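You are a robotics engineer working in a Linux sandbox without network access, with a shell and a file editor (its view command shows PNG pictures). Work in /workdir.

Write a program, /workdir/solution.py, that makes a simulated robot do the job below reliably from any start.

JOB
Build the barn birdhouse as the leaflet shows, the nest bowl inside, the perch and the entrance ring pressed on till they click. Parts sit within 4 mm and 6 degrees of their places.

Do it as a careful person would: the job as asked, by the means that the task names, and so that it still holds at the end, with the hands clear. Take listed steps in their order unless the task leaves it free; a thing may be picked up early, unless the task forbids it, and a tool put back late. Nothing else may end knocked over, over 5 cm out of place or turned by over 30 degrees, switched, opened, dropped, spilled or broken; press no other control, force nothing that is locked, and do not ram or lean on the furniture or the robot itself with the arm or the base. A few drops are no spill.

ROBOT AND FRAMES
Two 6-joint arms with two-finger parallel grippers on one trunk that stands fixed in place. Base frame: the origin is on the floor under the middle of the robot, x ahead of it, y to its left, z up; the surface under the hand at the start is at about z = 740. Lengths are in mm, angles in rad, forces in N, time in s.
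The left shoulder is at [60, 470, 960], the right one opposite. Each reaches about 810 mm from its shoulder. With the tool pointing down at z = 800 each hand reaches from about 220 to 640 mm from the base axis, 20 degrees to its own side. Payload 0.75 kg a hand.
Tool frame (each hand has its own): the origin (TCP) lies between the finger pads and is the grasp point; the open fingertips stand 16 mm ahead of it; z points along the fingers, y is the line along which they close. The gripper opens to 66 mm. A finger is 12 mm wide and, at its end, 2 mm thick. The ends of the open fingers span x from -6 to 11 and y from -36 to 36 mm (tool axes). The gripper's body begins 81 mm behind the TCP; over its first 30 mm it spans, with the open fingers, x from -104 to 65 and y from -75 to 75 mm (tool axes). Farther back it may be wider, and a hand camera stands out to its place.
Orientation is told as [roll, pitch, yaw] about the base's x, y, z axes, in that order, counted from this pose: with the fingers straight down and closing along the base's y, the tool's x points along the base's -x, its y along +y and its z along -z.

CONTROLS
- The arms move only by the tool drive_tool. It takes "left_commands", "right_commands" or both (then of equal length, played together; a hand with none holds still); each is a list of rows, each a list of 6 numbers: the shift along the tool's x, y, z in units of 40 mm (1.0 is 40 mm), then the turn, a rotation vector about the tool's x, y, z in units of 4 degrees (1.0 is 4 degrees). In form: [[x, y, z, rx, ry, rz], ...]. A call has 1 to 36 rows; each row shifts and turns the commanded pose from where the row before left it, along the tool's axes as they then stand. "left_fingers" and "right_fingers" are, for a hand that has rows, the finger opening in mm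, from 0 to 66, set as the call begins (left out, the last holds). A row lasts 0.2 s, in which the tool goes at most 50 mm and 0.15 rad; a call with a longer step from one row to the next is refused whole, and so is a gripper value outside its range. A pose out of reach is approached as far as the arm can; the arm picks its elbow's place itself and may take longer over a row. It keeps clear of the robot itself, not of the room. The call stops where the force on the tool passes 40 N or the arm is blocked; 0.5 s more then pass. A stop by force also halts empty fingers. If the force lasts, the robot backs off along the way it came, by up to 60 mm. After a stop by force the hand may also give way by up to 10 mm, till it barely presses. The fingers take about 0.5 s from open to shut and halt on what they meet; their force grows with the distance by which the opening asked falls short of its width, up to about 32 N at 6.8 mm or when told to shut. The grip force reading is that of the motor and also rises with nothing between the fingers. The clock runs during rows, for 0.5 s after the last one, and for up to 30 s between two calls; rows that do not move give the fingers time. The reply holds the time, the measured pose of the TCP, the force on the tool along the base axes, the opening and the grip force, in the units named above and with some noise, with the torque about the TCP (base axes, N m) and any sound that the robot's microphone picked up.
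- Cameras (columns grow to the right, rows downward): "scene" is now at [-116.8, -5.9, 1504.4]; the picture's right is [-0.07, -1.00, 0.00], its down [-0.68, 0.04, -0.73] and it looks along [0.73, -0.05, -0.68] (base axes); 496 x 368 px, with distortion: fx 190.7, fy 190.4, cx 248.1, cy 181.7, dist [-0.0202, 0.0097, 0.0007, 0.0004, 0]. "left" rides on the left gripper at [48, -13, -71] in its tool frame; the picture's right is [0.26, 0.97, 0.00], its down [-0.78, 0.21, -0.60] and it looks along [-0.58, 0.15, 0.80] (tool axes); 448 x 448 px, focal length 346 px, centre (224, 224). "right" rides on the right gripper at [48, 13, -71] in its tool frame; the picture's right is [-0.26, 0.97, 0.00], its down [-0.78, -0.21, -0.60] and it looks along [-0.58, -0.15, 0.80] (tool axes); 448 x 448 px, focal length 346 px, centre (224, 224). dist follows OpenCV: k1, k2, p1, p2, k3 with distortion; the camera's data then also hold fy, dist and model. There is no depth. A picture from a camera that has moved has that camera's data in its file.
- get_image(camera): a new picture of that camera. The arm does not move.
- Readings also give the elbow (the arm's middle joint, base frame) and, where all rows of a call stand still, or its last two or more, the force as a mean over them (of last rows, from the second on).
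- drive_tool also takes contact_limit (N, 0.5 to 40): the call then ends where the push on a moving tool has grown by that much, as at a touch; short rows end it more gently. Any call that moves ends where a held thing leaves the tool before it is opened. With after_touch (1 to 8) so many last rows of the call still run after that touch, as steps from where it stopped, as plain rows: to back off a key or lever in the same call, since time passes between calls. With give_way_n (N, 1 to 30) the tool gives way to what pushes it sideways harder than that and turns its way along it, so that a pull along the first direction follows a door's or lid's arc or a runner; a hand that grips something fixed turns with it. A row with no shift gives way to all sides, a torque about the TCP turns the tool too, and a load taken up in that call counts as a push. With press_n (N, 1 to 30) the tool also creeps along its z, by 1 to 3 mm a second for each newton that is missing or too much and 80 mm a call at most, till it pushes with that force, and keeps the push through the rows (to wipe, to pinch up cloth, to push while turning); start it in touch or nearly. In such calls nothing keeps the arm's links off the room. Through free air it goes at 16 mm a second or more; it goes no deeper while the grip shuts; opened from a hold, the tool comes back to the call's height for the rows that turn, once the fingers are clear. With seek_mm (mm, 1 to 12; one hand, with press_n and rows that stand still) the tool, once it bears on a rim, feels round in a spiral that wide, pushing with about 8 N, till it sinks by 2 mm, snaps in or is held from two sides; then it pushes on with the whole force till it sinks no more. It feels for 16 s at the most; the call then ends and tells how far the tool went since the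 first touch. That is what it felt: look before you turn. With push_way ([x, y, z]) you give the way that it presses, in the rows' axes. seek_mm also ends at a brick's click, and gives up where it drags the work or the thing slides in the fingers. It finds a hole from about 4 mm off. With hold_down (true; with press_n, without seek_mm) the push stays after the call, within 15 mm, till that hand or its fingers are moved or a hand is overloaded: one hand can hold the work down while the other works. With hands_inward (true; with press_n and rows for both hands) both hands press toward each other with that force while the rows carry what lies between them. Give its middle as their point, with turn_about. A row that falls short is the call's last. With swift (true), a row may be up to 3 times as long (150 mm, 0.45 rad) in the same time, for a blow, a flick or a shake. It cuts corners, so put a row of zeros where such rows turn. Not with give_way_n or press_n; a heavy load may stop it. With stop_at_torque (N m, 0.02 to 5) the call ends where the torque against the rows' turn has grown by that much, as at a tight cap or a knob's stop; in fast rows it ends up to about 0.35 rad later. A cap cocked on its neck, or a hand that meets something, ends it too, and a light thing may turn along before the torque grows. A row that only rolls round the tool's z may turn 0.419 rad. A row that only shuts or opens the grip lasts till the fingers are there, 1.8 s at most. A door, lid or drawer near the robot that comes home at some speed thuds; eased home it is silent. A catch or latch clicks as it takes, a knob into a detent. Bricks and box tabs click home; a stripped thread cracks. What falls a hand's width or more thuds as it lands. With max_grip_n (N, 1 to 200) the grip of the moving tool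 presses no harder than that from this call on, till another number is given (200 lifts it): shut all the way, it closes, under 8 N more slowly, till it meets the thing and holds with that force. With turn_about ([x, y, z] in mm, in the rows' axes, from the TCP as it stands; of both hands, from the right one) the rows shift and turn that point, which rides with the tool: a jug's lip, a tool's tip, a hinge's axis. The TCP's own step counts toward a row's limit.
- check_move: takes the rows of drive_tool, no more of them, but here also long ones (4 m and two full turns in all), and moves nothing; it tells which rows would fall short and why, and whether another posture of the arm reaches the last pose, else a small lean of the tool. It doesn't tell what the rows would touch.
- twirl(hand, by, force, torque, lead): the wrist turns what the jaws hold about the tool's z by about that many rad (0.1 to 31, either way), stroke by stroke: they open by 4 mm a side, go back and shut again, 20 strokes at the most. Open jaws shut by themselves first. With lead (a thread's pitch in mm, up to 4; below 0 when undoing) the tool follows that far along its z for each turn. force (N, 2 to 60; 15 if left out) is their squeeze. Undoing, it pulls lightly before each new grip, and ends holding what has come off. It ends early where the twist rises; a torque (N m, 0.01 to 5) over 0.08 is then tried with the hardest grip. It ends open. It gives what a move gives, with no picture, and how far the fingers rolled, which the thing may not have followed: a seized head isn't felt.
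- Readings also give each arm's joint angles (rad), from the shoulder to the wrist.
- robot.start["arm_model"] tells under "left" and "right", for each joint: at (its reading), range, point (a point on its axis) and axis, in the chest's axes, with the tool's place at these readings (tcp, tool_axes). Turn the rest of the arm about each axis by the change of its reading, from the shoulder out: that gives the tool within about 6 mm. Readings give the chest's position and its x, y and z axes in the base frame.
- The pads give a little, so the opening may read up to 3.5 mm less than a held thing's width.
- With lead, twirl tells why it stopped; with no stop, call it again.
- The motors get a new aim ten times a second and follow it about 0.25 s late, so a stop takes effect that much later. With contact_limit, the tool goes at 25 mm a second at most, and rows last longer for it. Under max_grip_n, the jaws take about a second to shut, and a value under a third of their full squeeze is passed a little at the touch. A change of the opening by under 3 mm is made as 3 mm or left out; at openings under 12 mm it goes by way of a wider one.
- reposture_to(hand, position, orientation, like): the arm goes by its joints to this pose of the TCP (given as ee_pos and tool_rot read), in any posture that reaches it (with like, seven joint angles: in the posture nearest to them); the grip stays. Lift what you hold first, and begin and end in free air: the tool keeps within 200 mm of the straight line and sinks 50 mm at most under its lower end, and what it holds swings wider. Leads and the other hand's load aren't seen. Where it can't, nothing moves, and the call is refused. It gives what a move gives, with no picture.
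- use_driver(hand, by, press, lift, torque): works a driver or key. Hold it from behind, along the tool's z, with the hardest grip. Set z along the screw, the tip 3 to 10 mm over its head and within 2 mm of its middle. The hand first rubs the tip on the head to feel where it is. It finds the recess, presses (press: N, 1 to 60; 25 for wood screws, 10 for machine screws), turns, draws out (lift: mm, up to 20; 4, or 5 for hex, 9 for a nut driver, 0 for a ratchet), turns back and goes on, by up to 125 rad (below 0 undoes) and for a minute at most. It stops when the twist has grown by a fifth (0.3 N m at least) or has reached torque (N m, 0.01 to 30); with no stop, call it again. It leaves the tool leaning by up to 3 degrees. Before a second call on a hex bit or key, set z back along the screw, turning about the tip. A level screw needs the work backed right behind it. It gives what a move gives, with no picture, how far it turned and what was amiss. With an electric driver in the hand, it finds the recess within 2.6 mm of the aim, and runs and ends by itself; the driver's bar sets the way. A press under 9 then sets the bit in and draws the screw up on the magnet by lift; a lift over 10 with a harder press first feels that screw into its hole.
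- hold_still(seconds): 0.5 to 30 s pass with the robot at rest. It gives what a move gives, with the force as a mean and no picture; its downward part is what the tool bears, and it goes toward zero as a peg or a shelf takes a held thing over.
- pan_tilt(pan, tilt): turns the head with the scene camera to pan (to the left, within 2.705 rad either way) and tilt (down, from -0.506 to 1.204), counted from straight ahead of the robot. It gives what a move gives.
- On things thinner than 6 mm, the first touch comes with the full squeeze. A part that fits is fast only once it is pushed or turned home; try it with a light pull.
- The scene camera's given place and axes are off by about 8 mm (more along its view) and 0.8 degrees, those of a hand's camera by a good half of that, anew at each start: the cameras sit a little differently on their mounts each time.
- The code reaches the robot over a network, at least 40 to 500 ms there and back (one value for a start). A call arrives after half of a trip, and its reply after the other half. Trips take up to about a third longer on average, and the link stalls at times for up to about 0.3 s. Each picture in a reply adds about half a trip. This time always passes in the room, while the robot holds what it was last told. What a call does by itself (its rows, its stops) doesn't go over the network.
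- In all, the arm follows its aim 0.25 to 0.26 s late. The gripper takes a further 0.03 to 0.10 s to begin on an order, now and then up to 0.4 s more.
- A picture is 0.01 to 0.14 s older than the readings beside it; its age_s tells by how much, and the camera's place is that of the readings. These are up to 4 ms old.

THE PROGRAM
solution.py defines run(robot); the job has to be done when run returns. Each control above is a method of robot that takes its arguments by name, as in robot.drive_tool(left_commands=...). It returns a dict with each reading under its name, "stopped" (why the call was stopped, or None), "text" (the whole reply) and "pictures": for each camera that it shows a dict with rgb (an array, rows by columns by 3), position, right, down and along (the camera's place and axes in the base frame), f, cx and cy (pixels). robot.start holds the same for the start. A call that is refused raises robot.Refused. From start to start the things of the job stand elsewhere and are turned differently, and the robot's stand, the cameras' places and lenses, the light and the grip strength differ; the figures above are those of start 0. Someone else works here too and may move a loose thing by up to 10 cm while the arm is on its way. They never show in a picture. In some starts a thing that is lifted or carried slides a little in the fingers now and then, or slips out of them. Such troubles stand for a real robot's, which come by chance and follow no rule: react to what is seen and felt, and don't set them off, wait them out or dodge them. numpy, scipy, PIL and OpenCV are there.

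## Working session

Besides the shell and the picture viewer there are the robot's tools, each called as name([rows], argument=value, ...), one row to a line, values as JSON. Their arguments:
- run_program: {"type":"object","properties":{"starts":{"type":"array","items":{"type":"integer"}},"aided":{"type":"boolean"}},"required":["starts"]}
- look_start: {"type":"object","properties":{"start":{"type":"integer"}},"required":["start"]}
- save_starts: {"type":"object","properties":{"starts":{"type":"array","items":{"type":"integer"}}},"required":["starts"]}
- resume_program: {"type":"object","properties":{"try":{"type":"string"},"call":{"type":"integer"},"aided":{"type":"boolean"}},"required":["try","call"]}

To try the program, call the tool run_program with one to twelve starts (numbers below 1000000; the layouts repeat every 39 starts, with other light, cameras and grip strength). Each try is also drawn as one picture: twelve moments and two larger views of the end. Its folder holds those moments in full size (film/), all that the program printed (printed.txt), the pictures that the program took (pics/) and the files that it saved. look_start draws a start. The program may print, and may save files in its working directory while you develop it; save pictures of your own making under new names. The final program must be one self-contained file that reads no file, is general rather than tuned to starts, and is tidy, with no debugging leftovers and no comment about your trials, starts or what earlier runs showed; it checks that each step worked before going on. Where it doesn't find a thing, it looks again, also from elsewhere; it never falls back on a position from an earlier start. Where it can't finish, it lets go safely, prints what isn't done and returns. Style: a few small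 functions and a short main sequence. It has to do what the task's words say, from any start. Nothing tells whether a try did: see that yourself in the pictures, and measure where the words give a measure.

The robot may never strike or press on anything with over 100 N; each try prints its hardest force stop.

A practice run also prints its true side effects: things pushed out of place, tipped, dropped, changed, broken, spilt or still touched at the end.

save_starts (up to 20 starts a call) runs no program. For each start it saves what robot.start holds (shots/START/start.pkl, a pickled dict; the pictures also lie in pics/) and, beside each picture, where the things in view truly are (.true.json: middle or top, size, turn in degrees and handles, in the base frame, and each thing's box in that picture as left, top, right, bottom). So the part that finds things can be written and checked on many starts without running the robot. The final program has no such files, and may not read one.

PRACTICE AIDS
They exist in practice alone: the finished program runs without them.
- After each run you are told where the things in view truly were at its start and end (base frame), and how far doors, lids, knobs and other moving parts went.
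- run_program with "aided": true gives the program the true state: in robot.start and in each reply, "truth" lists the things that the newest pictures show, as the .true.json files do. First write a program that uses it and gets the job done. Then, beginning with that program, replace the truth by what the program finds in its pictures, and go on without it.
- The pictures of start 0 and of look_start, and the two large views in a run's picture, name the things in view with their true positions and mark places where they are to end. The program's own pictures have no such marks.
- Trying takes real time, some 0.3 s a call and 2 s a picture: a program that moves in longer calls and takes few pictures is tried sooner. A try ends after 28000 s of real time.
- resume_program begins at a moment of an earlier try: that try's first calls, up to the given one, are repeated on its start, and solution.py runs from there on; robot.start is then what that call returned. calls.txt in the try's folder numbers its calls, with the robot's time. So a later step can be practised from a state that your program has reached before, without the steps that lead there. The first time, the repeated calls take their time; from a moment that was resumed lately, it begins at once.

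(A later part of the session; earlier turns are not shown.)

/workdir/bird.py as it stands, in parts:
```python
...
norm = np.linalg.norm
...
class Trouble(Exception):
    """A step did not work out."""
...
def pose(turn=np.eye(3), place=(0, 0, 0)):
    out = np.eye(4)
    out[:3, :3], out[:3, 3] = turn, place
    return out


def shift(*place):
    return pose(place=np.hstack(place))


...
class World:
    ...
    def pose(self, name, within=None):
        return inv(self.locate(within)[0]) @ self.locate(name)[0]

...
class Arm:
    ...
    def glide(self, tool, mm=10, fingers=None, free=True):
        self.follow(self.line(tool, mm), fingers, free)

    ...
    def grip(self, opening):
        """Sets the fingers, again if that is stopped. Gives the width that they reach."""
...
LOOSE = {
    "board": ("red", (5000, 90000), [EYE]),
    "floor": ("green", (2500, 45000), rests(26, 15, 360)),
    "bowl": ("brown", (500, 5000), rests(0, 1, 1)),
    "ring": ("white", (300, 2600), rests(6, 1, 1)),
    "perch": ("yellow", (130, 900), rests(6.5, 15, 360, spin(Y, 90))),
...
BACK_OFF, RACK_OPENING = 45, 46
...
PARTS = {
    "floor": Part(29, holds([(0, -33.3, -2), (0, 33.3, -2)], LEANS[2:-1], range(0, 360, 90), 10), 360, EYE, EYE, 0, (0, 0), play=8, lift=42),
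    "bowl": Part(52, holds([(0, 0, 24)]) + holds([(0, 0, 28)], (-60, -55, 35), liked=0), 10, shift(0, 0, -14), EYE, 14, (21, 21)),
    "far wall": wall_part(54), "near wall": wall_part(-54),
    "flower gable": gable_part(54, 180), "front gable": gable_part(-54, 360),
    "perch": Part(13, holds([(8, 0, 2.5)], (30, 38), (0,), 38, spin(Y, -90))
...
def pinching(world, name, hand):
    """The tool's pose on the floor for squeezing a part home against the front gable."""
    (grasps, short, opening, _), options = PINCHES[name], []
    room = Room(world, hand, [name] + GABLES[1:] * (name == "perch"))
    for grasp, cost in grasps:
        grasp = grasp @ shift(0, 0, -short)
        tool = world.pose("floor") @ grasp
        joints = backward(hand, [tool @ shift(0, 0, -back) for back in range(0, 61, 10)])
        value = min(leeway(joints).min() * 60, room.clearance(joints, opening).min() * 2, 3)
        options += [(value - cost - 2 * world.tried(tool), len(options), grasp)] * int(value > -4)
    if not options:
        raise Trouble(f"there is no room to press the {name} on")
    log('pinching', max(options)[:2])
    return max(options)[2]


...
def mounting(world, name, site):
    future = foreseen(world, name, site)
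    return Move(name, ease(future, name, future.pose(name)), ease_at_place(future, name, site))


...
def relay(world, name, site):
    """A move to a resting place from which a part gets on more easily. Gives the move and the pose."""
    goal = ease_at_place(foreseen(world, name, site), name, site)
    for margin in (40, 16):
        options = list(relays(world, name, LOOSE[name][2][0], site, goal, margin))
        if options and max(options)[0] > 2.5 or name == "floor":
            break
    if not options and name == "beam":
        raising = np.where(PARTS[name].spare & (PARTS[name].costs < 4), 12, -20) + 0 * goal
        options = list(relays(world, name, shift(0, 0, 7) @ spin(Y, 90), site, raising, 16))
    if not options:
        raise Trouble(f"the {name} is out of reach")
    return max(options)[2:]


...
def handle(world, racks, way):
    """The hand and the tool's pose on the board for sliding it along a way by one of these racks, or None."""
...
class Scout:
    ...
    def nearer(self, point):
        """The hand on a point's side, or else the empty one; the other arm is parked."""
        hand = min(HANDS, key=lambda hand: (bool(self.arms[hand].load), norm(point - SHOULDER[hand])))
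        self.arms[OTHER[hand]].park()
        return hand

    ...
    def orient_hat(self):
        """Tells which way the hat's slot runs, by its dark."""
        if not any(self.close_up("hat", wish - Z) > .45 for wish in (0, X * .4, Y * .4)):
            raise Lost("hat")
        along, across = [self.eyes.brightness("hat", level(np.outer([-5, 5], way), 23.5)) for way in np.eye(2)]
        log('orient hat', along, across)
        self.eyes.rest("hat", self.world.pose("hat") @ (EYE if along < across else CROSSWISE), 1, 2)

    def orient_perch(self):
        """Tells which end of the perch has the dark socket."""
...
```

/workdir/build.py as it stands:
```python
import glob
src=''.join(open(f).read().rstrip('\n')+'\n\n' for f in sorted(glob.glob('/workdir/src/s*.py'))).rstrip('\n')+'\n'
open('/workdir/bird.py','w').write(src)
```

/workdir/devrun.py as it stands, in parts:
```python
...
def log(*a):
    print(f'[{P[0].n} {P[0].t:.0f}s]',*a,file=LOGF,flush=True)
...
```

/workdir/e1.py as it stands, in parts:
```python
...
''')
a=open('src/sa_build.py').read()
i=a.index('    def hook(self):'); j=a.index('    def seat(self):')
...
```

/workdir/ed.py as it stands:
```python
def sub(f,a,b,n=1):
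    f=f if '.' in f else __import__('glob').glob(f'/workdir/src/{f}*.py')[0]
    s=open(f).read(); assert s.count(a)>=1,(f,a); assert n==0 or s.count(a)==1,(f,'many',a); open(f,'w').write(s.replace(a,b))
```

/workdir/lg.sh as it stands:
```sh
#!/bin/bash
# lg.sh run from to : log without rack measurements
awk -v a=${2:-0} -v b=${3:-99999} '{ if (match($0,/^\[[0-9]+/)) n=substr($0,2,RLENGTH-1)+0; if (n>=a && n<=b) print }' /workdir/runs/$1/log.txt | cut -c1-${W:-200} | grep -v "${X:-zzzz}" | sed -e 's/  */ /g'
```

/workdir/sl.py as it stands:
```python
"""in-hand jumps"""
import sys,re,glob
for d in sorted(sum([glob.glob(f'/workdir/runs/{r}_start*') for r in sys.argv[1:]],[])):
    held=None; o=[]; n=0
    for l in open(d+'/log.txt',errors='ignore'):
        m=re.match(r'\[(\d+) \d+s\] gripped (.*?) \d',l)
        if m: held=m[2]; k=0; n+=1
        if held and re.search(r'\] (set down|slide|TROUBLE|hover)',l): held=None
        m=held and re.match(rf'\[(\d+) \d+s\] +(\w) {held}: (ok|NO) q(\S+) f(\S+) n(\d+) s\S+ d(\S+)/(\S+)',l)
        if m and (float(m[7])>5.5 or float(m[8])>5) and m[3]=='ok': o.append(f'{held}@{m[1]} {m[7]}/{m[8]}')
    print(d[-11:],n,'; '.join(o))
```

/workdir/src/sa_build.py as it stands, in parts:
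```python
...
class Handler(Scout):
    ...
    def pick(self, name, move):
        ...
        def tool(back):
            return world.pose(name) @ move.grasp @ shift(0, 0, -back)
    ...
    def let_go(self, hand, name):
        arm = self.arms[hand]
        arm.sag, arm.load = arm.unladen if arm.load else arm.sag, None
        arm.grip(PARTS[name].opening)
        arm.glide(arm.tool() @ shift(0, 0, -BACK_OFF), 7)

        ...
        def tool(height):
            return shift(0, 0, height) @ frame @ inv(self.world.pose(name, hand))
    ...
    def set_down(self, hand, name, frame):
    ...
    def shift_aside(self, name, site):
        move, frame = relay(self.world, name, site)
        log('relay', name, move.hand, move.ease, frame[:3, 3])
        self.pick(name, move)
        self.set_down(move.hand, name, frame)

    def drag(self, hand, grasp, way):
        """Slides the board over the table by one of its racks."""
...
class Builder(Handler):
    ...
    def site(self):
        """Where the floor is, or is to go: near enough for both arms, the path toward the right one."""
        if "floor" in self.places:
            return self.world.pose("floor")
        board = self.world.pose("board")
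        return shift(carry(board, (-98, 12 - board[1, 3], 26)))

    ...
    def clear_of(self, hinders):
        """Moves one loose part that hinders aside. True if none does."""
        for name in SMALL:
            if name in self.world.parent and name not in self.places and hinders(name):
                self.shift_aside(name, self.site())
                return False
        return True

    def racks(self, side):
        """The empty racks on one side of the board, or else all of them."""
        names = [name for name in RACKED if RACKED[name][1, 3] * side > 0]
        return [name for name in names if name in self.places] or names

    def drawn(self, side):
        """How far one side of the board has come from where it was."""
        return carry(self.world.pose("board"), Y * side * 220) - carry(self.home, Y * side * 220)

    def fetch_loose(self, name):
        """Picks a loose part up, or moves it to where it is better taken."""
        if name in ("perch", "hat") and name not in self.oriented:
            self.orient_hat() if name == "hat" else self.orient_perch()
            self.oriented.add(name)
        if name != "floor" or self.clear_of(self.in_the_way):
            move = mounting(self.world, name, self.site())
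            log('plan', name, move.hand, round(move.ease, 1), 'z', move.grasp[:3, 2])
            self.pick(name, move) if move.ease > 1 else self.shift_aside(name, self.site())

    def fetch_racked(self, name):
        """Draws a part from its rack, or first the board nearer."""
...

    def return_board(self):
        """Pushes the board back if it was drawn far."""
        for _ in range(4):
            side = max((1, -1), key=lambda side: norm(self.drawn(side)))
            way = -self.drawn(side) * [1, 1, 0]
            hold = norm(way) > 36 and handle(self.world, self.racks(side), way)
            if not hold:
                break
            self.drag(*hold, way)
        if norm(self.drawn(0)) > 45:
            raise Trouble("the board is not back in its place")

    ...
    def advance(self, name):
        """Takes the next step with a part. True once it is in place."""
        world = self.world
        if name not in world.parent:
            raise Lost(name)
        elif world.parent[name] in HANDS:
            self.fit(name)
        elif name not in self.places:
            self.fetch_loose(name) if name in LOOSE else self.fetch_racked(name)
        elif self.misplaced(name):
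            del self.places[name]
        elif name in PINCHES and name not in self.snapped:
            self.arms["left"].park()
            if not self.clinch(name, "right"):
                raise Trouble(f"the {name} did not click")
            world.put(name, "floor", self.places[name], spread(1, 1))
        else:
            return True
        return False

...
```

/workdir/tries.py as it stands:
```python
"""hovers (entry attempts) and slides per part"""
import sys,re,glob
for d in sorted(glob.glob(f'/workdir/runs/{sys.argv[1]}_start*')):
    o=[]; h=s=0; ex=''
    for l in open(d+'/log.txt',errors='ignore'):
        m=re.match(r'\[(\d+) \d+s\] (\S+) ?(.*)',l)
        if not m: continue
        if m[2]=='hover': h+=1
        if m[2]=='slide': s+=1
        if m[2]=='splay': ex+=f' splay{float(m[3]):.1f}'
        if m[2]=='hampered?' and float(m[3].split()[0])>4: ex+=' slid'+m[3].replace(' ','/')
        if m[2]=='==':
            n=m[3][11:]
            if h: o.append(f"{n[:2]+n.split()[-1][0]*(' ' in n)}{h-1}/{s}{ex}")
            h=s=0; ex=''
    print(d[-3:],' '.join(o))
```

View /workdir/v/a.png

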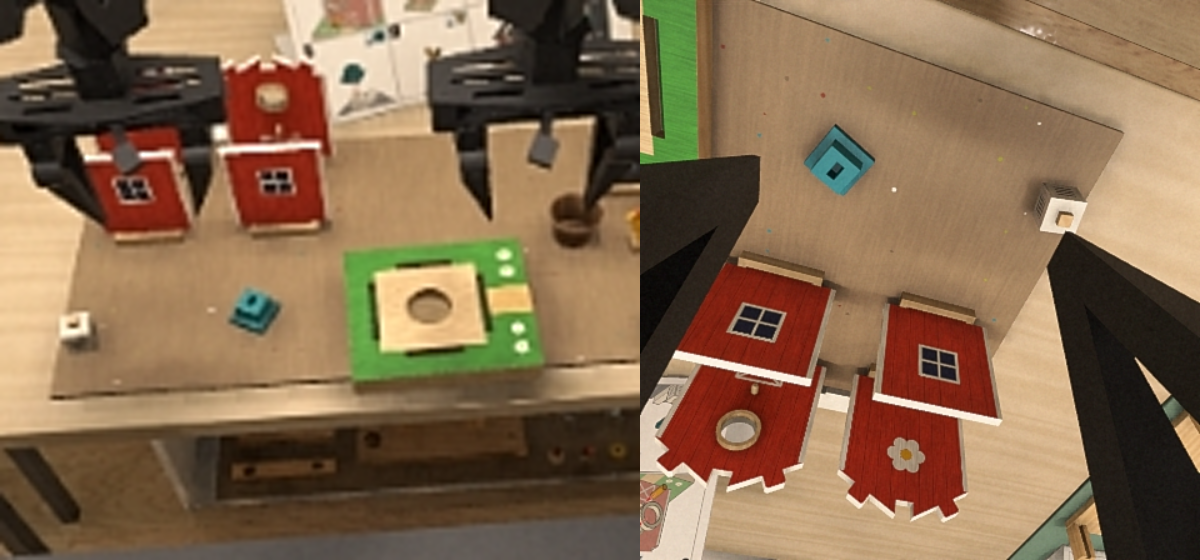

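```bash
cd /workdir && python - <<'E'
from ed import sub
sub('s8','''    """A move to a resting place from which a part gets on more easily. Gives the move and the pose."""''','''    """A move to a resting place from which a part gets on more easily. Gives the move and the pose, or None."""''')
sub('s8','''    if not options:
        raise Trouble(f"the {name} is out of reach")
    return max(options)[2:]
''','''    return max(options)[2:] if options else None
''')
sub('sa','''        move, frame = relay(self.world, name, site)
        log('relay', name, move.hand, move.ease, frame[:3, 3])
        self.pick(name, move)
        self.set_down(move.hand, name, frame)
''','''        """Moves a loose part to where it is better taken. False if there is no such move."""
        move, frame = relay(self.world, name, site) or (None, None)
        if move:
            log('relay', name, move.hand, move.ease, frame[:3, 3])
            self.pick(name, move)
            self.set_down(move.hand, name, frame)
        return bool(move)
''')
sub('sa','''                self.shift_aside(name, self.site())
                return False
''','''                if not self.shift_aside(name, self.site()):
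                    raise Trouble(f"the {name} is in the way")
                return False
''')
s=open('src/sa_build.py').read()
a=s.index('    def fetch_loose'); b=s.index('    def return_board')
s=s[:a]+'''    def draw_nearer(self, name, mm):
        """Works toward drawing the board nearer on a part's side. False if it can come no nearer."""
        side = np.sign(self.world.pose(name, "board")[1, 3])
        hold = norm(self.drawn(side)) < 70 and handle(self.world, self.racks(side), -X * mm)
        if hold and self.clear_of(self.at_the_brink):
            self.drag(*hold, -X * mm)
        return bool(hold)

    def fetch(self, name):
        """Picks a part up, or first moves it or the board to where it is better taken."""
        if name in ("perch", "hat") and name not in self.oriented:
            self.orient_hat() if name == "hat" else self.orient_perch()
            self.oriented.add(name)
        move = mounting(self.world, name, self.site())
        log('plan', name, move.hand, round(move.ease, 1), 'z', move.grasp[:3, 2])
        if name in LOOSE and move.ease <= 1 and self.shift_aside(name, self.site()):
            return
        if move.ease < (-.5 if name in LOOSE else 1.5) and self.draw_nearer(name, 50 if move.ease < -10 else 28):
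            return
        if move.ease < -1.5:
            raise Trouble(f"the {name} is out of reach")
        self.pick(name, move)

'''+s[b:]
open('src/sa_build.py','w').write(s)
sub('sa','''            self.fetch_loose(name) if name in LOOSE else self.fetch_racked(name)
''','''            if name != "floor" or self.clear_of(self.in_the_way):
                self.fetch(name)
''')
sub('sa','''        arm.grip(PARTS[name].opening)
        arm.glide(arm.tool() @ shift(0, 0, -BACK_OFF), 7)''','''        arm.grip(PARTS[name].opening - 4 * (name == "floor"))
        arm.glide(arm.tool() @ shift(0, 0, -BACK_OFF), 7)''')
E
python build.py; cat solution.py
```

```text
import sys; sys.path.insert(0,'/workdir')
from devrun import *
def run(robot):
    whole(robot)
```

run_program(starts=[195,196,197,198,200,201,205,207,211,213,215,220])

```text
start 195: the program ran to its end; ended at 1471 s after 699 calls; force stops 0; side effects: none; picture: runs/036_start195/film.png
truly, at the start (base frame, mm): birdhouse floor middle [460.0, -33.0, 759.0], turned -103.0 degrees; nest bowl middle [372.0, -174.0, 763.0], turned 97.0 degrees; front gable middle [575.0, 160.0, 820.0], turned -90.0 degrees; flower gable middle [580.0, 305.0, 820.0], turned -90.0 degrees; window wall middle [480.0, 302.0, 804.0], turned -90.0 degrees; roof panel middle [580.0, -275.0, 783.0], turned -170.0 degrees; window wall middle [480.0, 158.0, 804.0], turned -90.0 degrees; roof panel middle [510.0, -275.0, 783.0], turned -170.0 degrees; ridge beam middle [334.0, 244.0, 765.0], turned -87.0 degrees; wooden cupola middle [340.0, 365.0, 763.0], turned -139.0 degrees; cupola roof middle [284.0, 101.0, 758.0], turned 177.0 degrees; rooster vane middle [425.0, -221.0, 772.0], turned -90.0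 degrees; entrance ring middle [313.0, -350.0, 752.0], turned 109.0 degrees; wooden perch middle [385.0, -387.0, 752.0], turned -8.0 degrees; birdhouse project board middle [450.0, -20.0, 749.0], turned -90.0 degrees; birdhouse leaflet middle [745.0, -21.0, 873.0], turned -88.0 degrees
truly, at the end (base frame, mm): birdhouse floor middle [355.0, 7.0, 759.0], turned 1.0 degrees; front gable middle [356.0, -41.0, 833.0], turned 1.0 degrees; flower gable middle [354.0, 72.0, 833.0], turned 1.0 degrees; roof panel middle [312.0, 17.0, 890.0], turned -179.0 degrees; window wall middle [301.0, 16.0, 817.0], turned -89.0 degrees; roof panel middle [398.0, 18.0, 890.0], turned 1.0 degrees; ridge beam middle [355.0, 19.0, 910.0], turned 1.0 degrees; wooden cupola middle [355.0, 19.0, 936.0], turned 91.0 degrees; cupola roof middle [355.0, 19.0, 958.0], turned -179.0 degrees; rooster vane middle [357.0, 19.0, 984.0], turned 1.0 degrees
ALL DONE []

start 196: the program ran to its end; ended at 1312 s after 616 calls; force stops 0; side effects: none; picture: runs/036_start196/film.png
truly, at the start (base frame, mm): birdhouse floor middle [391.0, -113.0, 759.0], turned -89.0 degrees; nest bowl middle [360.0, -252.0, 763.0], turned -179.0 degrees; front gable middle [577.0, 56.0, 820.0], turned -89.0 degrees; flower gable middle [580.0, 201.0, 820.0], turned -89.0 degrees; window wall middle [480.0, 197.0, 804.0], turned -89.0 degrees; roof panel middle [586.0, -379.0, 783.0], turned -91.0 degrees; window wall middle [481.0, 53.0, 804.0], turned -89.0 degrees; roof panel middle [516.0, -380.0, 783.0], turned -91.0 degrees; ridge beam middle [345.0, 137.0, 765.0], turned -93.0 degrees; wooden cupola middle [407.0, 204.0, 763.0], turned -10.0 degrees; cupola roof middle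 [299.0, 193.0, 758.0], turned 134.0 degrees; rooster vane middle [430.0, -328.0, 772.0], turned -89.0 degrees; entrance ring middle [320.0, -333.0, 752.0], turned 151.0 degrees; birdhouse project board middle [453.0, -126.0, 749.0], turned -89.0 degrees
truly, at the end (base frame, mm): birdhouse floor middle [357.0, 3.0, 759.0], turned 0.0 degrees; front gable middle [357.0, -46.0, 833.0], turned 0.0 degrees; flower gable middle [358.0, 67.0, 833.0], turned 0.0 degrees; roof panel middle [314.0, 13.0, 890.0], turned 180.0 degrees; window wall middle [303.0, 14.0, 817.0], turned -90.0 degrees; roof panel middle [400.0, 12.0, 890.0], turned 0.0 degrees; ridge beam middle [357.0, 14.0, 910.0], turned 180.0 degrees; wooden cupola middle [357.0, 14.0, 936.0], turned 90.0 degrees; cupola roof middle [358.0, 14.0, 958.0], turned 180.0 degrees; rooster vane middle [359.0, 14.0, 984.0], turned 0.0 degrees
ALL DONE []

start 197: the program ran to its end; ended at 1281 s after 641 calls; force stops 0; side effects: none; picture: runs/036_start197/film.png
truly, at the start (base frame, mm): birdhouse floor middle [470.0, -20.0, 759.0], turned -90.0 degrees; nest bowl middle [415.0, -152.0, 763.0], turned -37.0 degrees; front gable middle [625.0, 160.0, 820.0], turned -90.0 degrees; flower gable middle [630.0, 305.0, 820.0], turned -90.0 degrees; window wall middle [530.0, 302.0, 804.0], turned -90.0 degrees; roof panel middle [630.0, -275.0, 783.0], turned -158.0 degrees; window wall middle [530.0, 158.0, 804.0], turned -90.0 degrees; roof panel middle [560.0, -275.0, 783.0], turned -158.0 degrees; ridge beam middle [471.0, 175.0, 765.0], turned 25.0 degrees; wooden cupola middle [359.0, 364.0, 763.0], turned -17.0 degrees; cupola roof middle [340.0, 301.0, 758.0], turned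 -179.0 degrees; rooster vane middle [475.0, -222.0, 772.0], turned -90.0 degrees; entrance ring middle [500.0, -302.0, 752.0], turned -158.0 degrees; wooden perch middle [371.0, -326.0, 752.0], turned 73.0 degrees; birdhouse project board middle [500.0, -20.0, 749.0], turned -90.0 degrees
truly, at the end (base frame, mm): birdhouse floor middle [388.0, 5.0, 759.0], turned 2.0 degrees; front gable middle [390.0, -44.0, 833.0], turned 2.0 degrees; flower gable middle [386.0, 69.0, 833.0], turned 2.0 degrees; roof panel middle [345.0, 13.0, 890.0], turned -178.0 degrees; window wall middle [334.0, 13.0, 817.0], turned -88.0 degrees; roof panel middle [431.0, 16.0, 890.0], turned 2.0 degrees; ridge beam middle [388.0, 14.0, 910.0], turned 2.0 degrees; wooden cupola middle [388.0, 14.0, 936.0], turned 92.0 degrees; cupola roof middle [387.0, 15.0, 958.0], turned -178.0 degrees; rooster vane middle [388.0, 15.0, 984.0], turned 2.0 degrees
cupola: the cupola is not where it was
ALL DONE []

start 198: the program ran to its end; ended at 1365 s after 650 calls; force stops 0; side effects: none; picture: runs/036_start198/film.png
truly, at the start (base frame, mm): birdhouse floor middle [394.0, -40.0, 759.0], turned -171.0 degrees; nest bowl middle [648.0, -60.0, 763.0], turned -109.0 degrees; front gable middle [625.0, 160.0, 820.0], turned -90.0 degrees; flower gable middle [630.0, 305.0, 820.0], turned -90.0 degrees; window wall middle [530.0, 302.0, 804.0], turned -90.0 degrees; roof panel middle [630.0, -275.0, 783.0], turned -22.0 degrees; window wall middle [530.0, 158.0, 804.0], turned -90.0 degrees; roof panel middle [560.0, -275.0, 783.0], turned -22.0 degrees; ridge beam middle [438.0, 161.0, 765.0], turned 22.0 degrees; cupola roof middle [422.0, 281.0, 758.0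], turned -93.0 degrees; rooster vane middle [475.0, -222.0, 772.0], turned -90.0 degrees; entrance ring middle [481.0, -305.0, 752.0], turned -138.0 degrees; birdhouse project board middle [500.0, -20.0, 749.0], turned -90.0 degrees
truly, at the end (base frame, mm): birdhouse floor middle [404.0, 3.0, 759.0], turned 0.0 degrees; front gable middle [404.0, -46.0, 833.0], turned 0.0 degrees; flower gable middle [404.0, 67.0, 833.0], turned 0.0 degrees; roof panel middle [361.0, 13.0, 890.0], turned 180.0 degrees; window wall middle [350.0, 13.0, 817.0], turned -90.0 degrees; roof panel middle [447.0, 12.0, 890.0], turned 0.0 degrees; ridge beam middle [404.0, 12.0, 910.0], turned 0.0 degrees; wooden cupola middle [405.0, 13.0, 936.0], turned 0.0 degrees; cupola roof middle [405.0, 13.0, 958.0], turned 0.0 degrees; rooster vane middle [406.0, 13.0, 984.0], turned 0.0 degrees
ALL DONE []

start 200: the program ran to its end; ended at 1562 s after 817 calls; force stops 0; side effects: none; picture: runs/036_start200/film.png
truly, at the start (base frame, mm): birdhouse floor middle [567.0, -2.0, 759.0], turned -96.0 degrees; nest bowl middle [407.0, -119.0, 763.0], turned -98.0 degrees; front gable middle [621.0, 208.0, 820.0], turned -89.0 degrees; flower gable middle [622.0, 353.0, 820.0], turned -89.0 degrees; window wall middle [522.0, 348.0, 804.0], turned -89.0 degrees; roof panel middle [635.0, -227.0, 783.0], turned -175.0 degrees; window wall middle [525.0, 204.0, 804.0], turned -89.0 degrees; roof panel middle [565.0, -228.0, 783.0], turned -175.0 degrees; ridge beam middle [446.0, 204.0, 765.0], turned 137.0 degrees; wooden cupola middle [373.0, 384.0, 763.0], turned -115.0 degrees; cupola roof middle [328.0, -64.0, 758.0], turned -103.0 degrees; rooster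 vane middle [478.0, -177.0, 772.0], turned -89.0 degrees; entrance ring middle [329.0, -132.0, 751.0], turned -160.0 degrees; wooden perch middle [535.0, -312.0, 752.0], turned 80.0 degrees; birdhouse project board middle [499.0, 25.0, 749.0], turned -89.0 degrees
truly, at the end (base frame, mm): birdhouse floor middle [386.0, -9.0, 759.0], turned -3.0 degrees; front gable middle [384.0, -58.0, 833.0], turned -3.0 degrees; flower gable middle [389.0, 55.0, 833.0], turned -3.0 degrees; roof panel middle [343.0, 3.0, 890.0], turned 178.0 degrees; window wall middle [332.0, 3.0, 817.0], turned -93.0 degrees; roof panel middle [430.0, -1.0, 890.0], turned -2.0 degrees; ridge beam middle [387.0, 1.0, 910.0], turned 178.0 degrees; wooden cupola middle [387.0, 1.0, 936.0], turned -2.0 degrees; cupola roof middle [387.0, 0.0, 958.0], turned -1.0 degrees; rooster vane middle [388.0, 0.0, 984.0], turned -1.0 degrees
second panel: the second panel sticks
ALL DONE []

start 201: the program ran to its end; ended at 1270 s after 600 calls; force stops 0; side effects: none; picture: runs/036_start201/film.png
truly, at the start (base frame, mm): birdhouse floor middle [412.0, 23.0, 759.0], turned -90.0 degrees; nest bowl middle [586.0, 25.0, 763.0], turned -127.0 degrees; front gable middle [569.0, 202.0, 820.0], turned -90.0 degrees; flower gable middle [574.0, 347.0, 820.0], turned -90.0 degrees; window wall middle [474.0, 345.0, 804.0], turned -90.0 degrees; roof panel middle [571.0, -233.0, 783.0], turned -158.0 degrees; window wall middle [473.0, 201.0, 804.0], turned -90.0 degrees; roof panel middle [501.0, -233.0, 783.0], turned -158.0 degrees; ridge beam middle [362.0, 292.0, 765.0], turned 179.0 degrees; wooden cupola middle [324.0, 415.0, 763.0], turned -120.0 degrees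; cupola roof middle [276.0, 5.0, 758.0], turned -28.0 degrees; rooster vane middle [416.0, -179.0, 772.0], turned -90.0 degrees; entrance ring middle [332.0, -198.0, 752.0], turned 113.0 degrees; wooden perch middle [321.0, -288.0, 752.0], turned 67.0 degrees; birdhouse project board middle [442.0, 23.0, 749.0], turned -90.0 degrees; birdhouse leaflet middle [761.0, 4.0, 873.0], turned -86.0 degrees
truly, at the end (base frame, mm): birdhouse floor middle [346.0, 8.0, 759.0], turned -1.0 degrees; front gable middle [346.0, -40.0, 833.0], turned -1.0 degrees; flower gable middle [347.0, 73.0, 833.0], turned -1.0 degrees; roof panel middle [303.0, 19.0, 890.0], turned 179.0 degrees; window wall middle [292.0, 19.0, 817.0], turned -91.0 degrees; roof panel middle [389.0, 18.0, 890.0], turned -1.0 degrees; ridge beam middle [346.0, 19.0, 910.0], turned 0.0 degrees; wooden cupola middle [347.0, 20.0, 936.0], turned -1.0 degrees; cupola roof middle [347.0, 20.0, 958.0], turned -1.0 degrees; rooster vane middle [348.0, 20.0, 984.0], turned 0.0 degrees
ALL DONE []

start 205: the program ran to its end; ended at 1199 s after 639 calls; force stops 0; side effects: none; picture: runs/036_start205/film.png
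truly, at the start (base frame, mm): birdhouse floor middle [470.0, -20.0, 759.0], turned -90.0 degrees; nest bowl middle [390.0, -180.0, 763.0], turned -90.0 degrees; front gable middle [625.0, 160.0, 820.0], turned -90.0 degrees; flower gable middle [630.0, 305.0, 820.0], turned -90.0 degrees; window wall middle [530.0, 302.0, 804.0], turned -90.0 degrees; roof panel middle [630.0, -275.0, 783.0], turned -156.0 degrees; window wall middle [530.0, 158.0, 804.0], turned -90.0 degrees; roof panel middle [560.0, -275.0, 783.0], turned -156.0 degrees; ridge beam middle [440.0, 230.0, 765.0], turned 0.0 degrees; wooden cupola middle [493.0, 348.0, 763.0], turned 42.0 degrees; cupola roof middle [340.0, 351.0, 758.0], turned 70.0 degrees; rooster vane middle [475.0, -221.0, 772.0], turned -90.0 degrees; entrance ring middle [331.0, -261.0, 752.0], turned -116.0 degrees; wooden perch middle [510.0, -316.0, 752.0], turned -136.0 degrees; birdhouse project board middle [500.0, -20.0, 749.0], turned -90.0 degrees
truly, at the end (base frame, mm): birdhouse floor middle [406.0, 4.0, 759.0], turned 0.0 degrees; front gable middle [407.0, -45.0, 833.0], turned 0.0 degrees; flower gable middle [407.0, 68.0, 833.0], turned 0.0 degrees; roof panel middle [364.0, 13.0, 890.0], turned 180.0 degrees; window wall middle [352.0, 14.0, 817.0], turned -90.0 degrees; roof panel middle [450.0, 14.0, 890.0], turned 0.0 degrees; ridge beam middle [407.0, 13.0, 910.0], turned 0.0 degrees; wooden cupola middle [407.0, 13.0, 936.0], turned -90.0 degrees; cupola roof middle [407.0, 14.0, 958.0], turned -180.0 degrees; rooster vane middle [409.0, 14.0, 984.0], turned 0.0 degrees
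second panel: the second panel sticks
ALL DONE []

start 207: the program ran to its end; ended at 1384 s after 712 calls; force stops 0; side effects: none; picture: runs/036_start207/film.png
truly, at the start (base frame, mm): birdhouse floor middle [530.0, -36.0, 759.0], turned -167.0 degrees; nest bowl middle [389.0, 55.0, 763.0], turned -97.0 degrees; front gable middle [622.0, 159.0, 820.0], turned -90.0 degrees; flower gable middle [626.0, 304.0, 820.0], turned -90.0 degrees; window wall middle [526.0, 301.0, 804.0], turned -90.0 degrees; roof panel middle [628.0, -276.0, 783.0], turned -173.0 degrees; window wall middle [526.0, 157.0, 804.0], turned -90.0 degrees; roof panel middle [558.0, -276.0, 783.0], turned -173.0 degrees; ridge beam middle [434.0, 177.0, 765.0], turned -123.0 degrees; wooden cupola middle [356.0, 362.0, 763.0], turned -103.0 degrees; cupola roof middle [365.0, -81.0, 758.0], turned -47.0 degrees; rooster vane middle [473.0, -223.0, 772.0], turned -90.0 degrees; entrance ring middle [357.0, -300.0, 752.0], turned -161.0 degrees; birdhouse project board middle [497.0, -21.0, 749.0], turned -90.0 degrees
truly, at the end (base frame, mm): birdhouse floor middle [400.0, 0.0, 759.0], turned 0.0 degrees; front gable middle [400.0, -49.0, 833.0], turned 0.0 degrees; flower gable middle [399.0, 64.0, 833.0], turned 0.0 degrees; roof panel middle [357.0, 10.0, 890.0], turned -179.0 degrees; window wall middle [345.0, 10.0, 817.0], turned -90.0 degrees; roof panel middle [443.0, 11.0, 890.0], turned 1.0 degrees; ridge beam middle [400.0, 11.0, 910.0], turned -179.0 degrees; wooden cupola middle [400.0, 12.0, 936.0], turned 0.0 degrees; cupola roof middle [400.0, 12.0, 958.0], turned 0.0 degrees; rooster vane middle [402.0, 12.0, 984.0], turned 1.0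 degrees
ALL DONE []

start 211: the program ran to its end; ended at 1221 s after 648 calls; force stops 0; side effects: none; picture: runs/036_start211/film.png
truly, at the start (base frame, mm): birdhouse floor middle [420.0, -20.0, 759.0], turned -90.0 degrees; nest bowl middle [585.0, 37.0, 763.0], turned -97.0 degrees; front gable middle [575.0, 160.0, 820.0], turned -90.0 degrees; flower gable middle [580.0, 305.0, 820.0], turned -90.0 degrees; window wall middle [480.0, 302.0, 804.0], turned -90.0 degrees; roof panel middle [580.0, -275.0, 783.0], turned -161.0 degrees; window wall middle [480.0, 158.0, 804.0], turned -90.0 degrees; roof panel middle [510.0, -275.0, 783.0], turned -161.0 degrees; ridge beam middle [446.0, 162.0, 765.0], turned -174.0 degrees; wooden cupola middle [312.0, 325.0, 763.0], turned 14.0 degrees; cupola roof middle [303.0, 222.0, 758.0], turned -147.0 degrees; rooster vane middle [425.0, -222.0, 772.0], turned -90.0 degrees; entrance ring middle [353.0, -296.0, 752.0], turned 144.0 degrees; wooden perch middle [341.0, -385.0, 752.0], turned -173.0 degrees; birdhouse project board middle [450.0, -20.0, 749.0], turned -90.0 degrees
truly, at the end (base frame, mm): birdhouse floor middle [359.0, 6.0, 759.0], turned 0.0 degrees; front gable middle [359.0, -43.0, 833.0], turned 0.0 degrees; flower gable middle [360.0, 70.0, 833.0], turned 0.0 degrees; roof panel middle [316.0, 16.0, 890.0], turned 180.0 degrees; window wall middle [305.0, 16.0, 817.0], turned -90.0 degrees; roof panel middle [403.0, 16.0, 890.0], turned 0.0 degrees; ridge beam middle [359.0, 15.0, 910.0], turned 180.0 degrees; wooden cupola middle [360.0, 15.0, 936.0], turned 90.0 degrees; cupola roof middle [359.0, 15.0, 958.0], turned -1.0 degrees; rooster vane middle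 [361.0, 16.0, 984.0], turned -1.0 degrees
bowl: the bowl sticks
ALL DONE []

start 213: the program ran to its end; ended at 1321 s after 673 calls; force stops 0; side effects: none; picture: runs/036_start213/film.png
truly, at the start (base frame, mm): birdhouse floor middle [404.0, -129.0, 759.0], turned 89.0 degrees; nest bowl middle [561.0, -225.0, 763.0], turned 56.0 degrees; front gable middle [574.0, 50.0, 820.0], turned -90.0 degrees; flower gable middle [579.0, 195.0, 820.0], turned -90.0 degrees; window wall middle [479.0, 192.0, 804.0], turned -90.0 degrees; roof panel middle [578.0, -385.0, 783.0], turned -159.0 degrees; window wall middle [478.0, 48.0, 804.0], turned -90.0 degrees; roof panel middle [508.0, -385.0, 783.0], turned -159.0 degrees; ridge beam middle [426.0, 93.0, 765.0], turned 17.0 degrees; wooden cupola middle [534.0, 257.0, 763.0], turned -119.0 degrees; cupola roof middle [627.0, 142.0, 757.0], turned 33.0 degrees; rooster vane middle [423.0, -331.0, 772.0], turned -90.0 degrees; entrance ring middle [271.0, -184.0, 751.0], turned -80.0 degrees; wooden perch middle [461.0, -439.0, 752.0], turned 28.0 degrees; birdhouse project board middle [448.0, -130.0, 749.0], turned -90.0 degrees
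truly, at the end (base frame, mm): birdhouse floor middle [352.0, -3.0, 759.0], turned -1.0 degrees; front gable middle [351.0, -51.0, 833.0], turned -1.0 degrees; flower gable middle [352.0, 62.0, 833.0], turned -1.0 degrees; roof panel middle [308.0, 8.0, 890.0], turned 179.0 degrees; window wall middle [298.0, 8.0, 817.0], turned -91.0 degrees; roof panel middle [395.0, 6.0, 890.0], turned -1.0 degrees; ridge beam middle [352.0, 8.0, 910.0], turned -1.0 degrees; wooden cupola middle [352.0, 8.0, 936.0], turned 90.0 degrees; cupola roof middle [352.0, 8.0, 958.0], turned 0.0 degrees; rooster vane middle [353.0, 9.0, 984.0], turned 0.0 degrees
ALL DONE []

start 215: the program ran to its end; ended at 1491 s after 698 calls; force stops 0; side effects: none; picture: runs/036_start215/film.png
truly, at the start (base frame, mm): birdhouse floor middle [544.0, 14.0, 759.0], turned -91.0 degrees; nest bowl middle [390.0, -130.0, 763.0], turned -90.0 degrees; front gable middle [625.0, 210.0, 820.0], turned -90.0 degrees; flower gable middle [630.0, 355.0, 820.0], turned -90.0 degrees; window wall middle [530.0, 352.0, 804.0], turned -90.0 degrees; roof panel middle [630.0, -225.0, 783.0], turned -174.0 degrees; window wall middle [530.0, 208.0, 804.0], turned -90.0 degrees; roof panel middle [560.0, -225.0, 783.0], turned -174.0 degrees; ridge beam middle [377.0, 171.0, 765.0], turned -87.0 degrees; wooden cupola middle [479.0, 394.0, 763.0], turned 178.0 degrees; cupola roof middle [383.0, 281.0, 758.0], turned 85.0 degrees; rooster vane middle [475.0, -172.0, 772.0], turned -90.0 degrees; entrance ring middle [358.0, -319.0, 752.0], turned -35.0 degrees; wooden perch middle [475.0, -375.0, 751.0], turned -17.0 degrees; birdhouse project board middle [500.0, 30.0,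 749.0], turned -90.0 degrees
truly, at the end (base frame, mm): birdhouse floor middle [400.0, 2.0, 759.0], turned -1.0 degrees; front gable middle [400.0, -46.0, 833.0], turned -1.0 degrees; flower gable middle [401.0, 67.0, 833.0], turned -1.0 degrees; roof panel middle [357.0, 13.0, 890.0], turned 180.0 degrees; window wall middle [346.0, 13.0, 817.0], turned -91.0 degrees; roof panel middle [444.0, 12.0, 890.0], turned 0.0 degrees; ridge beam middle [400.0, 14.0, 910.0], turned 180.0 degrees; wooden cupola middle [400.0, 14.0, 936.0], turned 0.0 degrees; cupola roof middle [400.0, 14.0, 958.0], turned -180.0 degrees; rooster vane middle [402.0, 14.0, 984.0], turned 0.0 degrees
ALL DONE []

start 220: the program ran to its end; ended at 1333 s after 703 calls; force stops 0; side effects: none; picture: runs/036_start220/film.png
truly, at the start (base frame, mm): birdhouse floor middle [471.0, -34.0, 759.0], turned -90.0 degrees; nest bowl middle [390.0, -180.0, 763.0], turned -90.0 degrees; front gable middle [625.0, 160.0, 820.0], turned -90.0 degrees; flower gable middle [630.0, 305.0, 820.0], turned -90.0 degrees; window wall middle [530.0, 302.0, 804.0], turned -90.0 degrees; roof panel middle [630.0, -275.0, 783.0], turned -166.0 degrees; window wall middle [530.0, 158.0, 804.0], turned -90.0 degrees; roof panel middle [560.0, -275.0, 783.0], turned -166.0 degrees; ridge beam middle [583.0, 167.0, 765.0], turned 9.0 degrees; wooden cupola middle [383.0, 318.0, 763.0], turned 8.0 degrees; cupola roof middle [347.0, 199.0, 758.0], turned -72.0 degrees; rooster vane middle [475.0, -221.0, 772.0], turned -90.0 degrees; entrance ring middle [420.0, -268.0, 752.0], turned -7.0 degrees; wooden perch middle [568.0, -388.0, 752.0], turned 103.0 degrees; birdhouse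 project board middle [500.0, -20.0, 749.0], turned -90.0 degrees
truly, at the end (base frame, mm): birdhouse floor middle [403.0, -6.0, 759.0], turned -1.0 degrees; front gable middle [402.0, -55.0, 833.0], turned -1.0 degrees; flower gable middle [403.0, 58.0, 833.0], turned -1.0 degrees; roof panel middle [360.0, 5.0, 890.0], turned 179.0 degrees; window wall middle [349.0, 5.0, 817.0], turned -91.0 degrees; roof panel middle [446.0, 3.0, 890.0], turned -1.0 degrees; ridge beam middle [403.0, 4.0, 910.0], turned -1.0 degrees; wooden cupola middle [403.0, 5.0, 936.0], turned 90.0 degrees; cupola roof middle [403.0, 5.0, 958.0], turned 0.0 degrees; rooster vane middle [404.0, 5.0, 984.0], turned 0.0 degrees
second panel: the second panel sticks
ALL DONE []
```

```bash
cd /workdir; python tries.py 036 | cut -c1-220; grep -c rock runs/036*/log.txt | grep -v ':0'; grep -h "clinch\|rock" runs/036*/log.txt | sed 's/  */ /g' | cut -c1-130; python sl.py 036
```

```text
runs/036_start205/log.txt:2
runs/036_start207/log.txt:2
runs/036_start215/log.txt:2
[339 736s] clinch right [ 0.09 -0. -1. ] 43.1 snap 32.5 [ 0.61 2.06 1.82 -0.42 0.38 0.08]
[372 807s] clinch left [ 0.64 0. -0.77] 19.2 snap 32.6 [-0.66 0.52 1.26 -0.16 0.08 0. ]
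[322 730s] clinch right [ 0.09 -0. -1. ] 43.1 snap 28.0 [ 0.7 0.95 0.88 -0.01 0.27 -0.33]
[355 802s] clinch left [ 0.57 0. -0.82] 19.2 snap 28.4 [ 2.13 0.52 1.6 -0.35 0.24 0.45]
[317 678s] clinch right [ 0.09 -0. -1. ] 43.1 snap 33.0 [ 1.14 1.44 0.37 -0.35 0.15 -0.19]
[351 750s] clinch left [ 0.57 0. -0.82] 19.2 snap 32.7 [ 0.69 0.8 1.83 -0.33 0. -0.11]
[363 803s] clinch right [ 0.09 -0. -1. ] 43.2 snap 29.0 [-0.37 0.25 -0.43 -0.1 -0.06 -0.04]
[396 872s] clinch left [ 0.57 0. -0.82] 19.2 snap 28.6 [-0.88 0.44 0.08 -0.19 -0.6 -0.18]
[411 846s] clinch right [ 0.09 -0. -1. ] 43.3 snap 27.0 [-0.41 1.93 1.52 -0.53 -0.29 -0.19]
[448 922s] clinch left [ 0.64 0. -0.77] 19.2 snap 27.1 [-2.17 -0.04 2. -0.11 -0.34 0.3 ]
[334 720s] clinch right [ 0.09 -0. -1. ] 42.9 snap 26.4 [ 1.17 -0.03 -0.52 0.08 0.01 0.36]
[370 797s] clinch left [ 0.57 0. -0.82] 19.2 snap 27.5 [-0.07 1.81 2.08 -0.3 0.02 -0.31]
[341 664s] clinch right [ 0.09 -0. -1. ] 43.0 snap 29.9 [-0.27 1.08 0.82 0.05 -0.03 -0.08]
[378 737s] clinch left [ 0.5 0. -0.87] 19.5 30.1 [ 1.74 1.63 2.89 -0.49 0.01 0.16]
[379 739s] rock 3 2 snap {'left': 19.3, 'right': 45.6} [ 2.84 0.72 -4.94 -2.54 0.21 0.08]
[380 740s] rock 0 0 snap {'left': 19.3, 'right': 45.4} [ 2.86 0.05 -4.61 -4.03 -0.59 0.29]
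[374 797s] clinch right [ 0.09 -0. -1. ] 43.0 snap 24.9 [ 0.67 1.04 0.95 -0.18 -0.1 -0.22]
[410 867s] clinch left [ 0.57 0. -0.82] 19.6 24.9 [ 0.59 0.98 0.62 -0.33 0.23 -0.04]
[411 868s] rock 3 2 snap {'left': 19.2, 'right': 46.9} [ 1.43 0.62 -7.47 2.96 2.83 -0.84]
[412 869s] rock 0 0 snap {'left': 19.2, 'right': 46.9} [ 0.51 0.46 -7.34 1.74 2.14 -0.94]
[375 718s] clinch right [ 0.09 -0. -1. ] 42.9 snap 33.5 [ 0.99 0.51 -0.12 0.05 0.19 -0.37]
[405 780s] clinch left [ 0.57 0. -0.82] 19.4 snap 33.4 [ 0.59 0.76 1.84 -0.25 0.09 -0.24]
[378 793s] clinch right [ 0.09 -0. -1. ] 42.9 snap 30.3 [ 0.91 1.44 0.23 -0.14 0.16 -0.1 ]
[411 861s] clinch left [ 0.64 0. -0.77] 19.2 snap 31.0 [-1.36 -1.11 0.24 0.06 -0.14 -0.1 ]
[370 826s] clinch right [ 0.09 -0. -1. ] 43.0 snap 33.4 [ 0.86 1.98 -0.59 -0.25 0.26 -0.21]
[400 896s] clinch left [ 0.57 0. -0.82] 19.5 32.7 [ 0.54 0.72 1.57 -0.29 -0.07 -0.18]
[401 898s] rock 3 2 snap {'left': 19.2, 'right': 45.8} [ 1.69 0.82 -7.34 1.2 0.97 -0.31]
[402 899s] rock 0 0 snap {'left': 19.2, 'right': 45.8} [ 0.68 0.48 -6.8 0.17 -0.04 -0.31]
[388 755s] clinch right [ 0.09 -0. -1. ] 42.9 snap 32.0 [ 0.91 -0.49 -0.02 0.23 0.41 -0.25]
[423 825s] clinch left [ 0.57 0. -0.82] 19.4 snap 32.1 [-0.31 0.86 1.03 -0.07 -0.12 0.02]
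36_start195 16 
36_start196 15 
36_start197 15 second panel@435 6.1/2.7
36_start198 16 
36_start200 18 
36_start201 15 
36_start205 14 
36_start207 18 
36_start211 14 second panel@488 6.0/1.2
36_start213 16 
36_start215 15 
36_start220 15 Traceback (most recent call last):
  File "/workdir/tries.py", line 10, in <module>
    if m[2]=='splay': ex+=f' splay{float(m[3]):.1f}'
                                   ~~~~~^^^^^^
ValueError: could not convert string to float: 'False'
```

```bash
cd /workdir && sed -i "s/if m\[2\]=='splay': ex/if m[2]=='splay' and 'False' not in m[3]: ex/" tries.py && python tries.py 036 | cut -c1-200; for s in 200 205 220; do n=$(grep "TROUBLE the second" runs/036_start$s/log.txt | sed -E 's/^\[([0-9]+).*/\1/'); echo "== $s $n"; X='\] \+[lrs] \|settle' ./lg.sh 036_start$s $((n-16)) $n | cut -c1-110; done
```

```text
195 bo1/2 faw1/2 new1/3 flg1/2 frg4/6 pe3/4 ri1/1 be1/1 splay0.5 fip5/6 sep1/2 cu1/2 ha2/3 va1/2
196 bo1/2 faw1/2 new1/3 flg1/2 frg3/6 pe2/3 ri1/1 be1/3 splay-0.0 fip1/2 sep3/4 cu1/2 ha3/5 va1/2
197 bo1/2 faw1/2 new1/2 flg2/3 frg2/3 pe2/3 ri1/1 be1/2 splay1.0 fip1/2 sep6/9 cu1/3 ha3/4 va1/2
198 bo1/2 faw1/3 new1/2 flg2/3 frg2/4 pe2/3 ri1/1 be1/3 splay0.3 fip3/5 sep1/2 cu1/3 ha1/2 va1/2
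200 bo1/4 faw1/2 new1/2 flg2/4 frg3/4 pe2/3 ri1/2 be1/1 splay1.8 fip5/9 sep7/10 cu1/2 ha1/1 va2/3
201 bo1/3 faw1/2 new1/3 flg1/2 frg2/3 pe3/4 ri1/2 be1/1 splay1.1 fip1/3 sep1/2 cu1/2 ha2/3 va1/2
205 bo1/5 faw1/2 new1/2 flg2/3 frg4/6 pe2/3 ri1/2 be1/2 splay0.2 fip1/2 sep5/6 cu1/2 ha1/2 va1/2
207 bo1/2 faw1/2 new1/3 flg1/3 frg1/2 pe2/3 ri1/1 be1/4 splay2.2 fip5/8 sep1/2 cu1/3 ha1/1 va1/3
211 bo6/12 faw1/2 new1/3 flg4/6 frg4/6 pe1/2 ri1/1 be1/1 splay0.6 fip1/3 sep1/2 cu1/2 ha4/6 va1/2
213 bo1/2 faw1/2 new1/3 flg1/2 frg2/4 pe4/5 ri1/1 be1/2 splay1.2 fip5/7 sep2/3 cu1/2 ha1/1 va1/2
215 bo1/3 faw1/2 new1/2 flg4/6 frg4/5 pe3/4 ri1/1 be1/2 splay1.3 fip5/9 sep2/3 cu1/2 ha1/2 va1/2
220 bo1/2 faw1/3 new1/2 flg4/6 frg1/3 pe4/5 ri1/1 be1/1 splay0.5 fip2/4 sep4/12 cu1/2 ha1/2 va1/2
== 200 638
[622 1231s] slide [-0.9 0.77 -2.41 -0.1 -1.05 -0.17] 2.2
[624 1231s] sight [-0.62 -0.88 -0.59 1.67 -0.12 -0.02] -0.8
[627 1234s] sight [-1.78 -0.83 3.74 0.35 0.72 0.1 ] -4.1
[631 1241s] hover [ 0.21 0.27 0.7 -0.17 -0.8 -0.33] -0.9
[632 1243s] slide [-0.17 -0.1 -4.24 -0.88 -1.67 -0.14] 3.3
[634 1243s] sight [-0.35 -0.14 -3.99 -0.8 -1.06 -0.11] 3.2
[635 1247s] slide [1.78 2.8 1.27 1.42 0.57 0.16] 0
[637 1247s] sight [1.45 0.72 1.45 1.27 0.81 0.02] -2.6
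[638 1251s] TROUBLE the second panel sticks
== 205 507
[491 930s] sight [-0.48 -0.36 0.98 0.31 -1.39 -0.09] -1.4
[494 932s] sight [ 2.44 0.56 6.29 0.59 0.11 -0.15] -6.8
[500 943s] hover [-0.69 0.51 2.72 0.02 -0.11 -0.08] -2.7
[501 945s] slide [ 0.41 0.31 -4.08 -0.74 -1.77 -0.12] 3.3
[503 945s] sight [-0.06 0.33 -4.94 -1.79 -1.66 -0.36] 3.3
[504 949s] slide [ 3.55 2.48 -0.38 -0.27 -0.22 -0.23] 0
[506 949s] sight [ 3.08 0.15 0.32 0.36 0.17 -0.06] 0
[507 953s] TROUBLE the second panel sticks
== 220 551
[535 1026s] hover [ 0.19 -0.09 1.58 0.11 -0.21 -0.04] -1.7
[536 1028s] slide [-0.74 -0.27 -3.08 -0.56 -0.98 0.03] 2.5
[538 1028s] sight [ 0.25 -0.57 -3.47 -0.34 -0.39 0.2 ] 3.1
[539 1032s] slide [ 1.69 0.38 -9.95 0.61 0.22 0.09] 9.4
[541 1032s] sight [-0.84 0.47 -8.74 1.45 0.75 0.5 ] 7.5
[542 1040s] slide [-0.31 1.45 -8.28 1.93 0.76 0.5 ] 6.6
[544 1040s] sight [-0.71 0.58 -8.95 1.39 1.42 0.32] 7.7
[545 1048s] slide [ 0.11 2.84 -8.55 1.88 1.39 0.05] 6.9
[547 1048s] sight [-0.92 0.24 -8.21 2.3 1.49 0.41] 6.2
[548 1056s] slide [ 0.72 2.66 -8.45 2.32 1.39 0.49] 6.4
[550 1056s] sight [-0.55 0. -7.63 3.14 1.6 0.65] 4.9
[551 1060s] TROUBLE the second panel sticks
```

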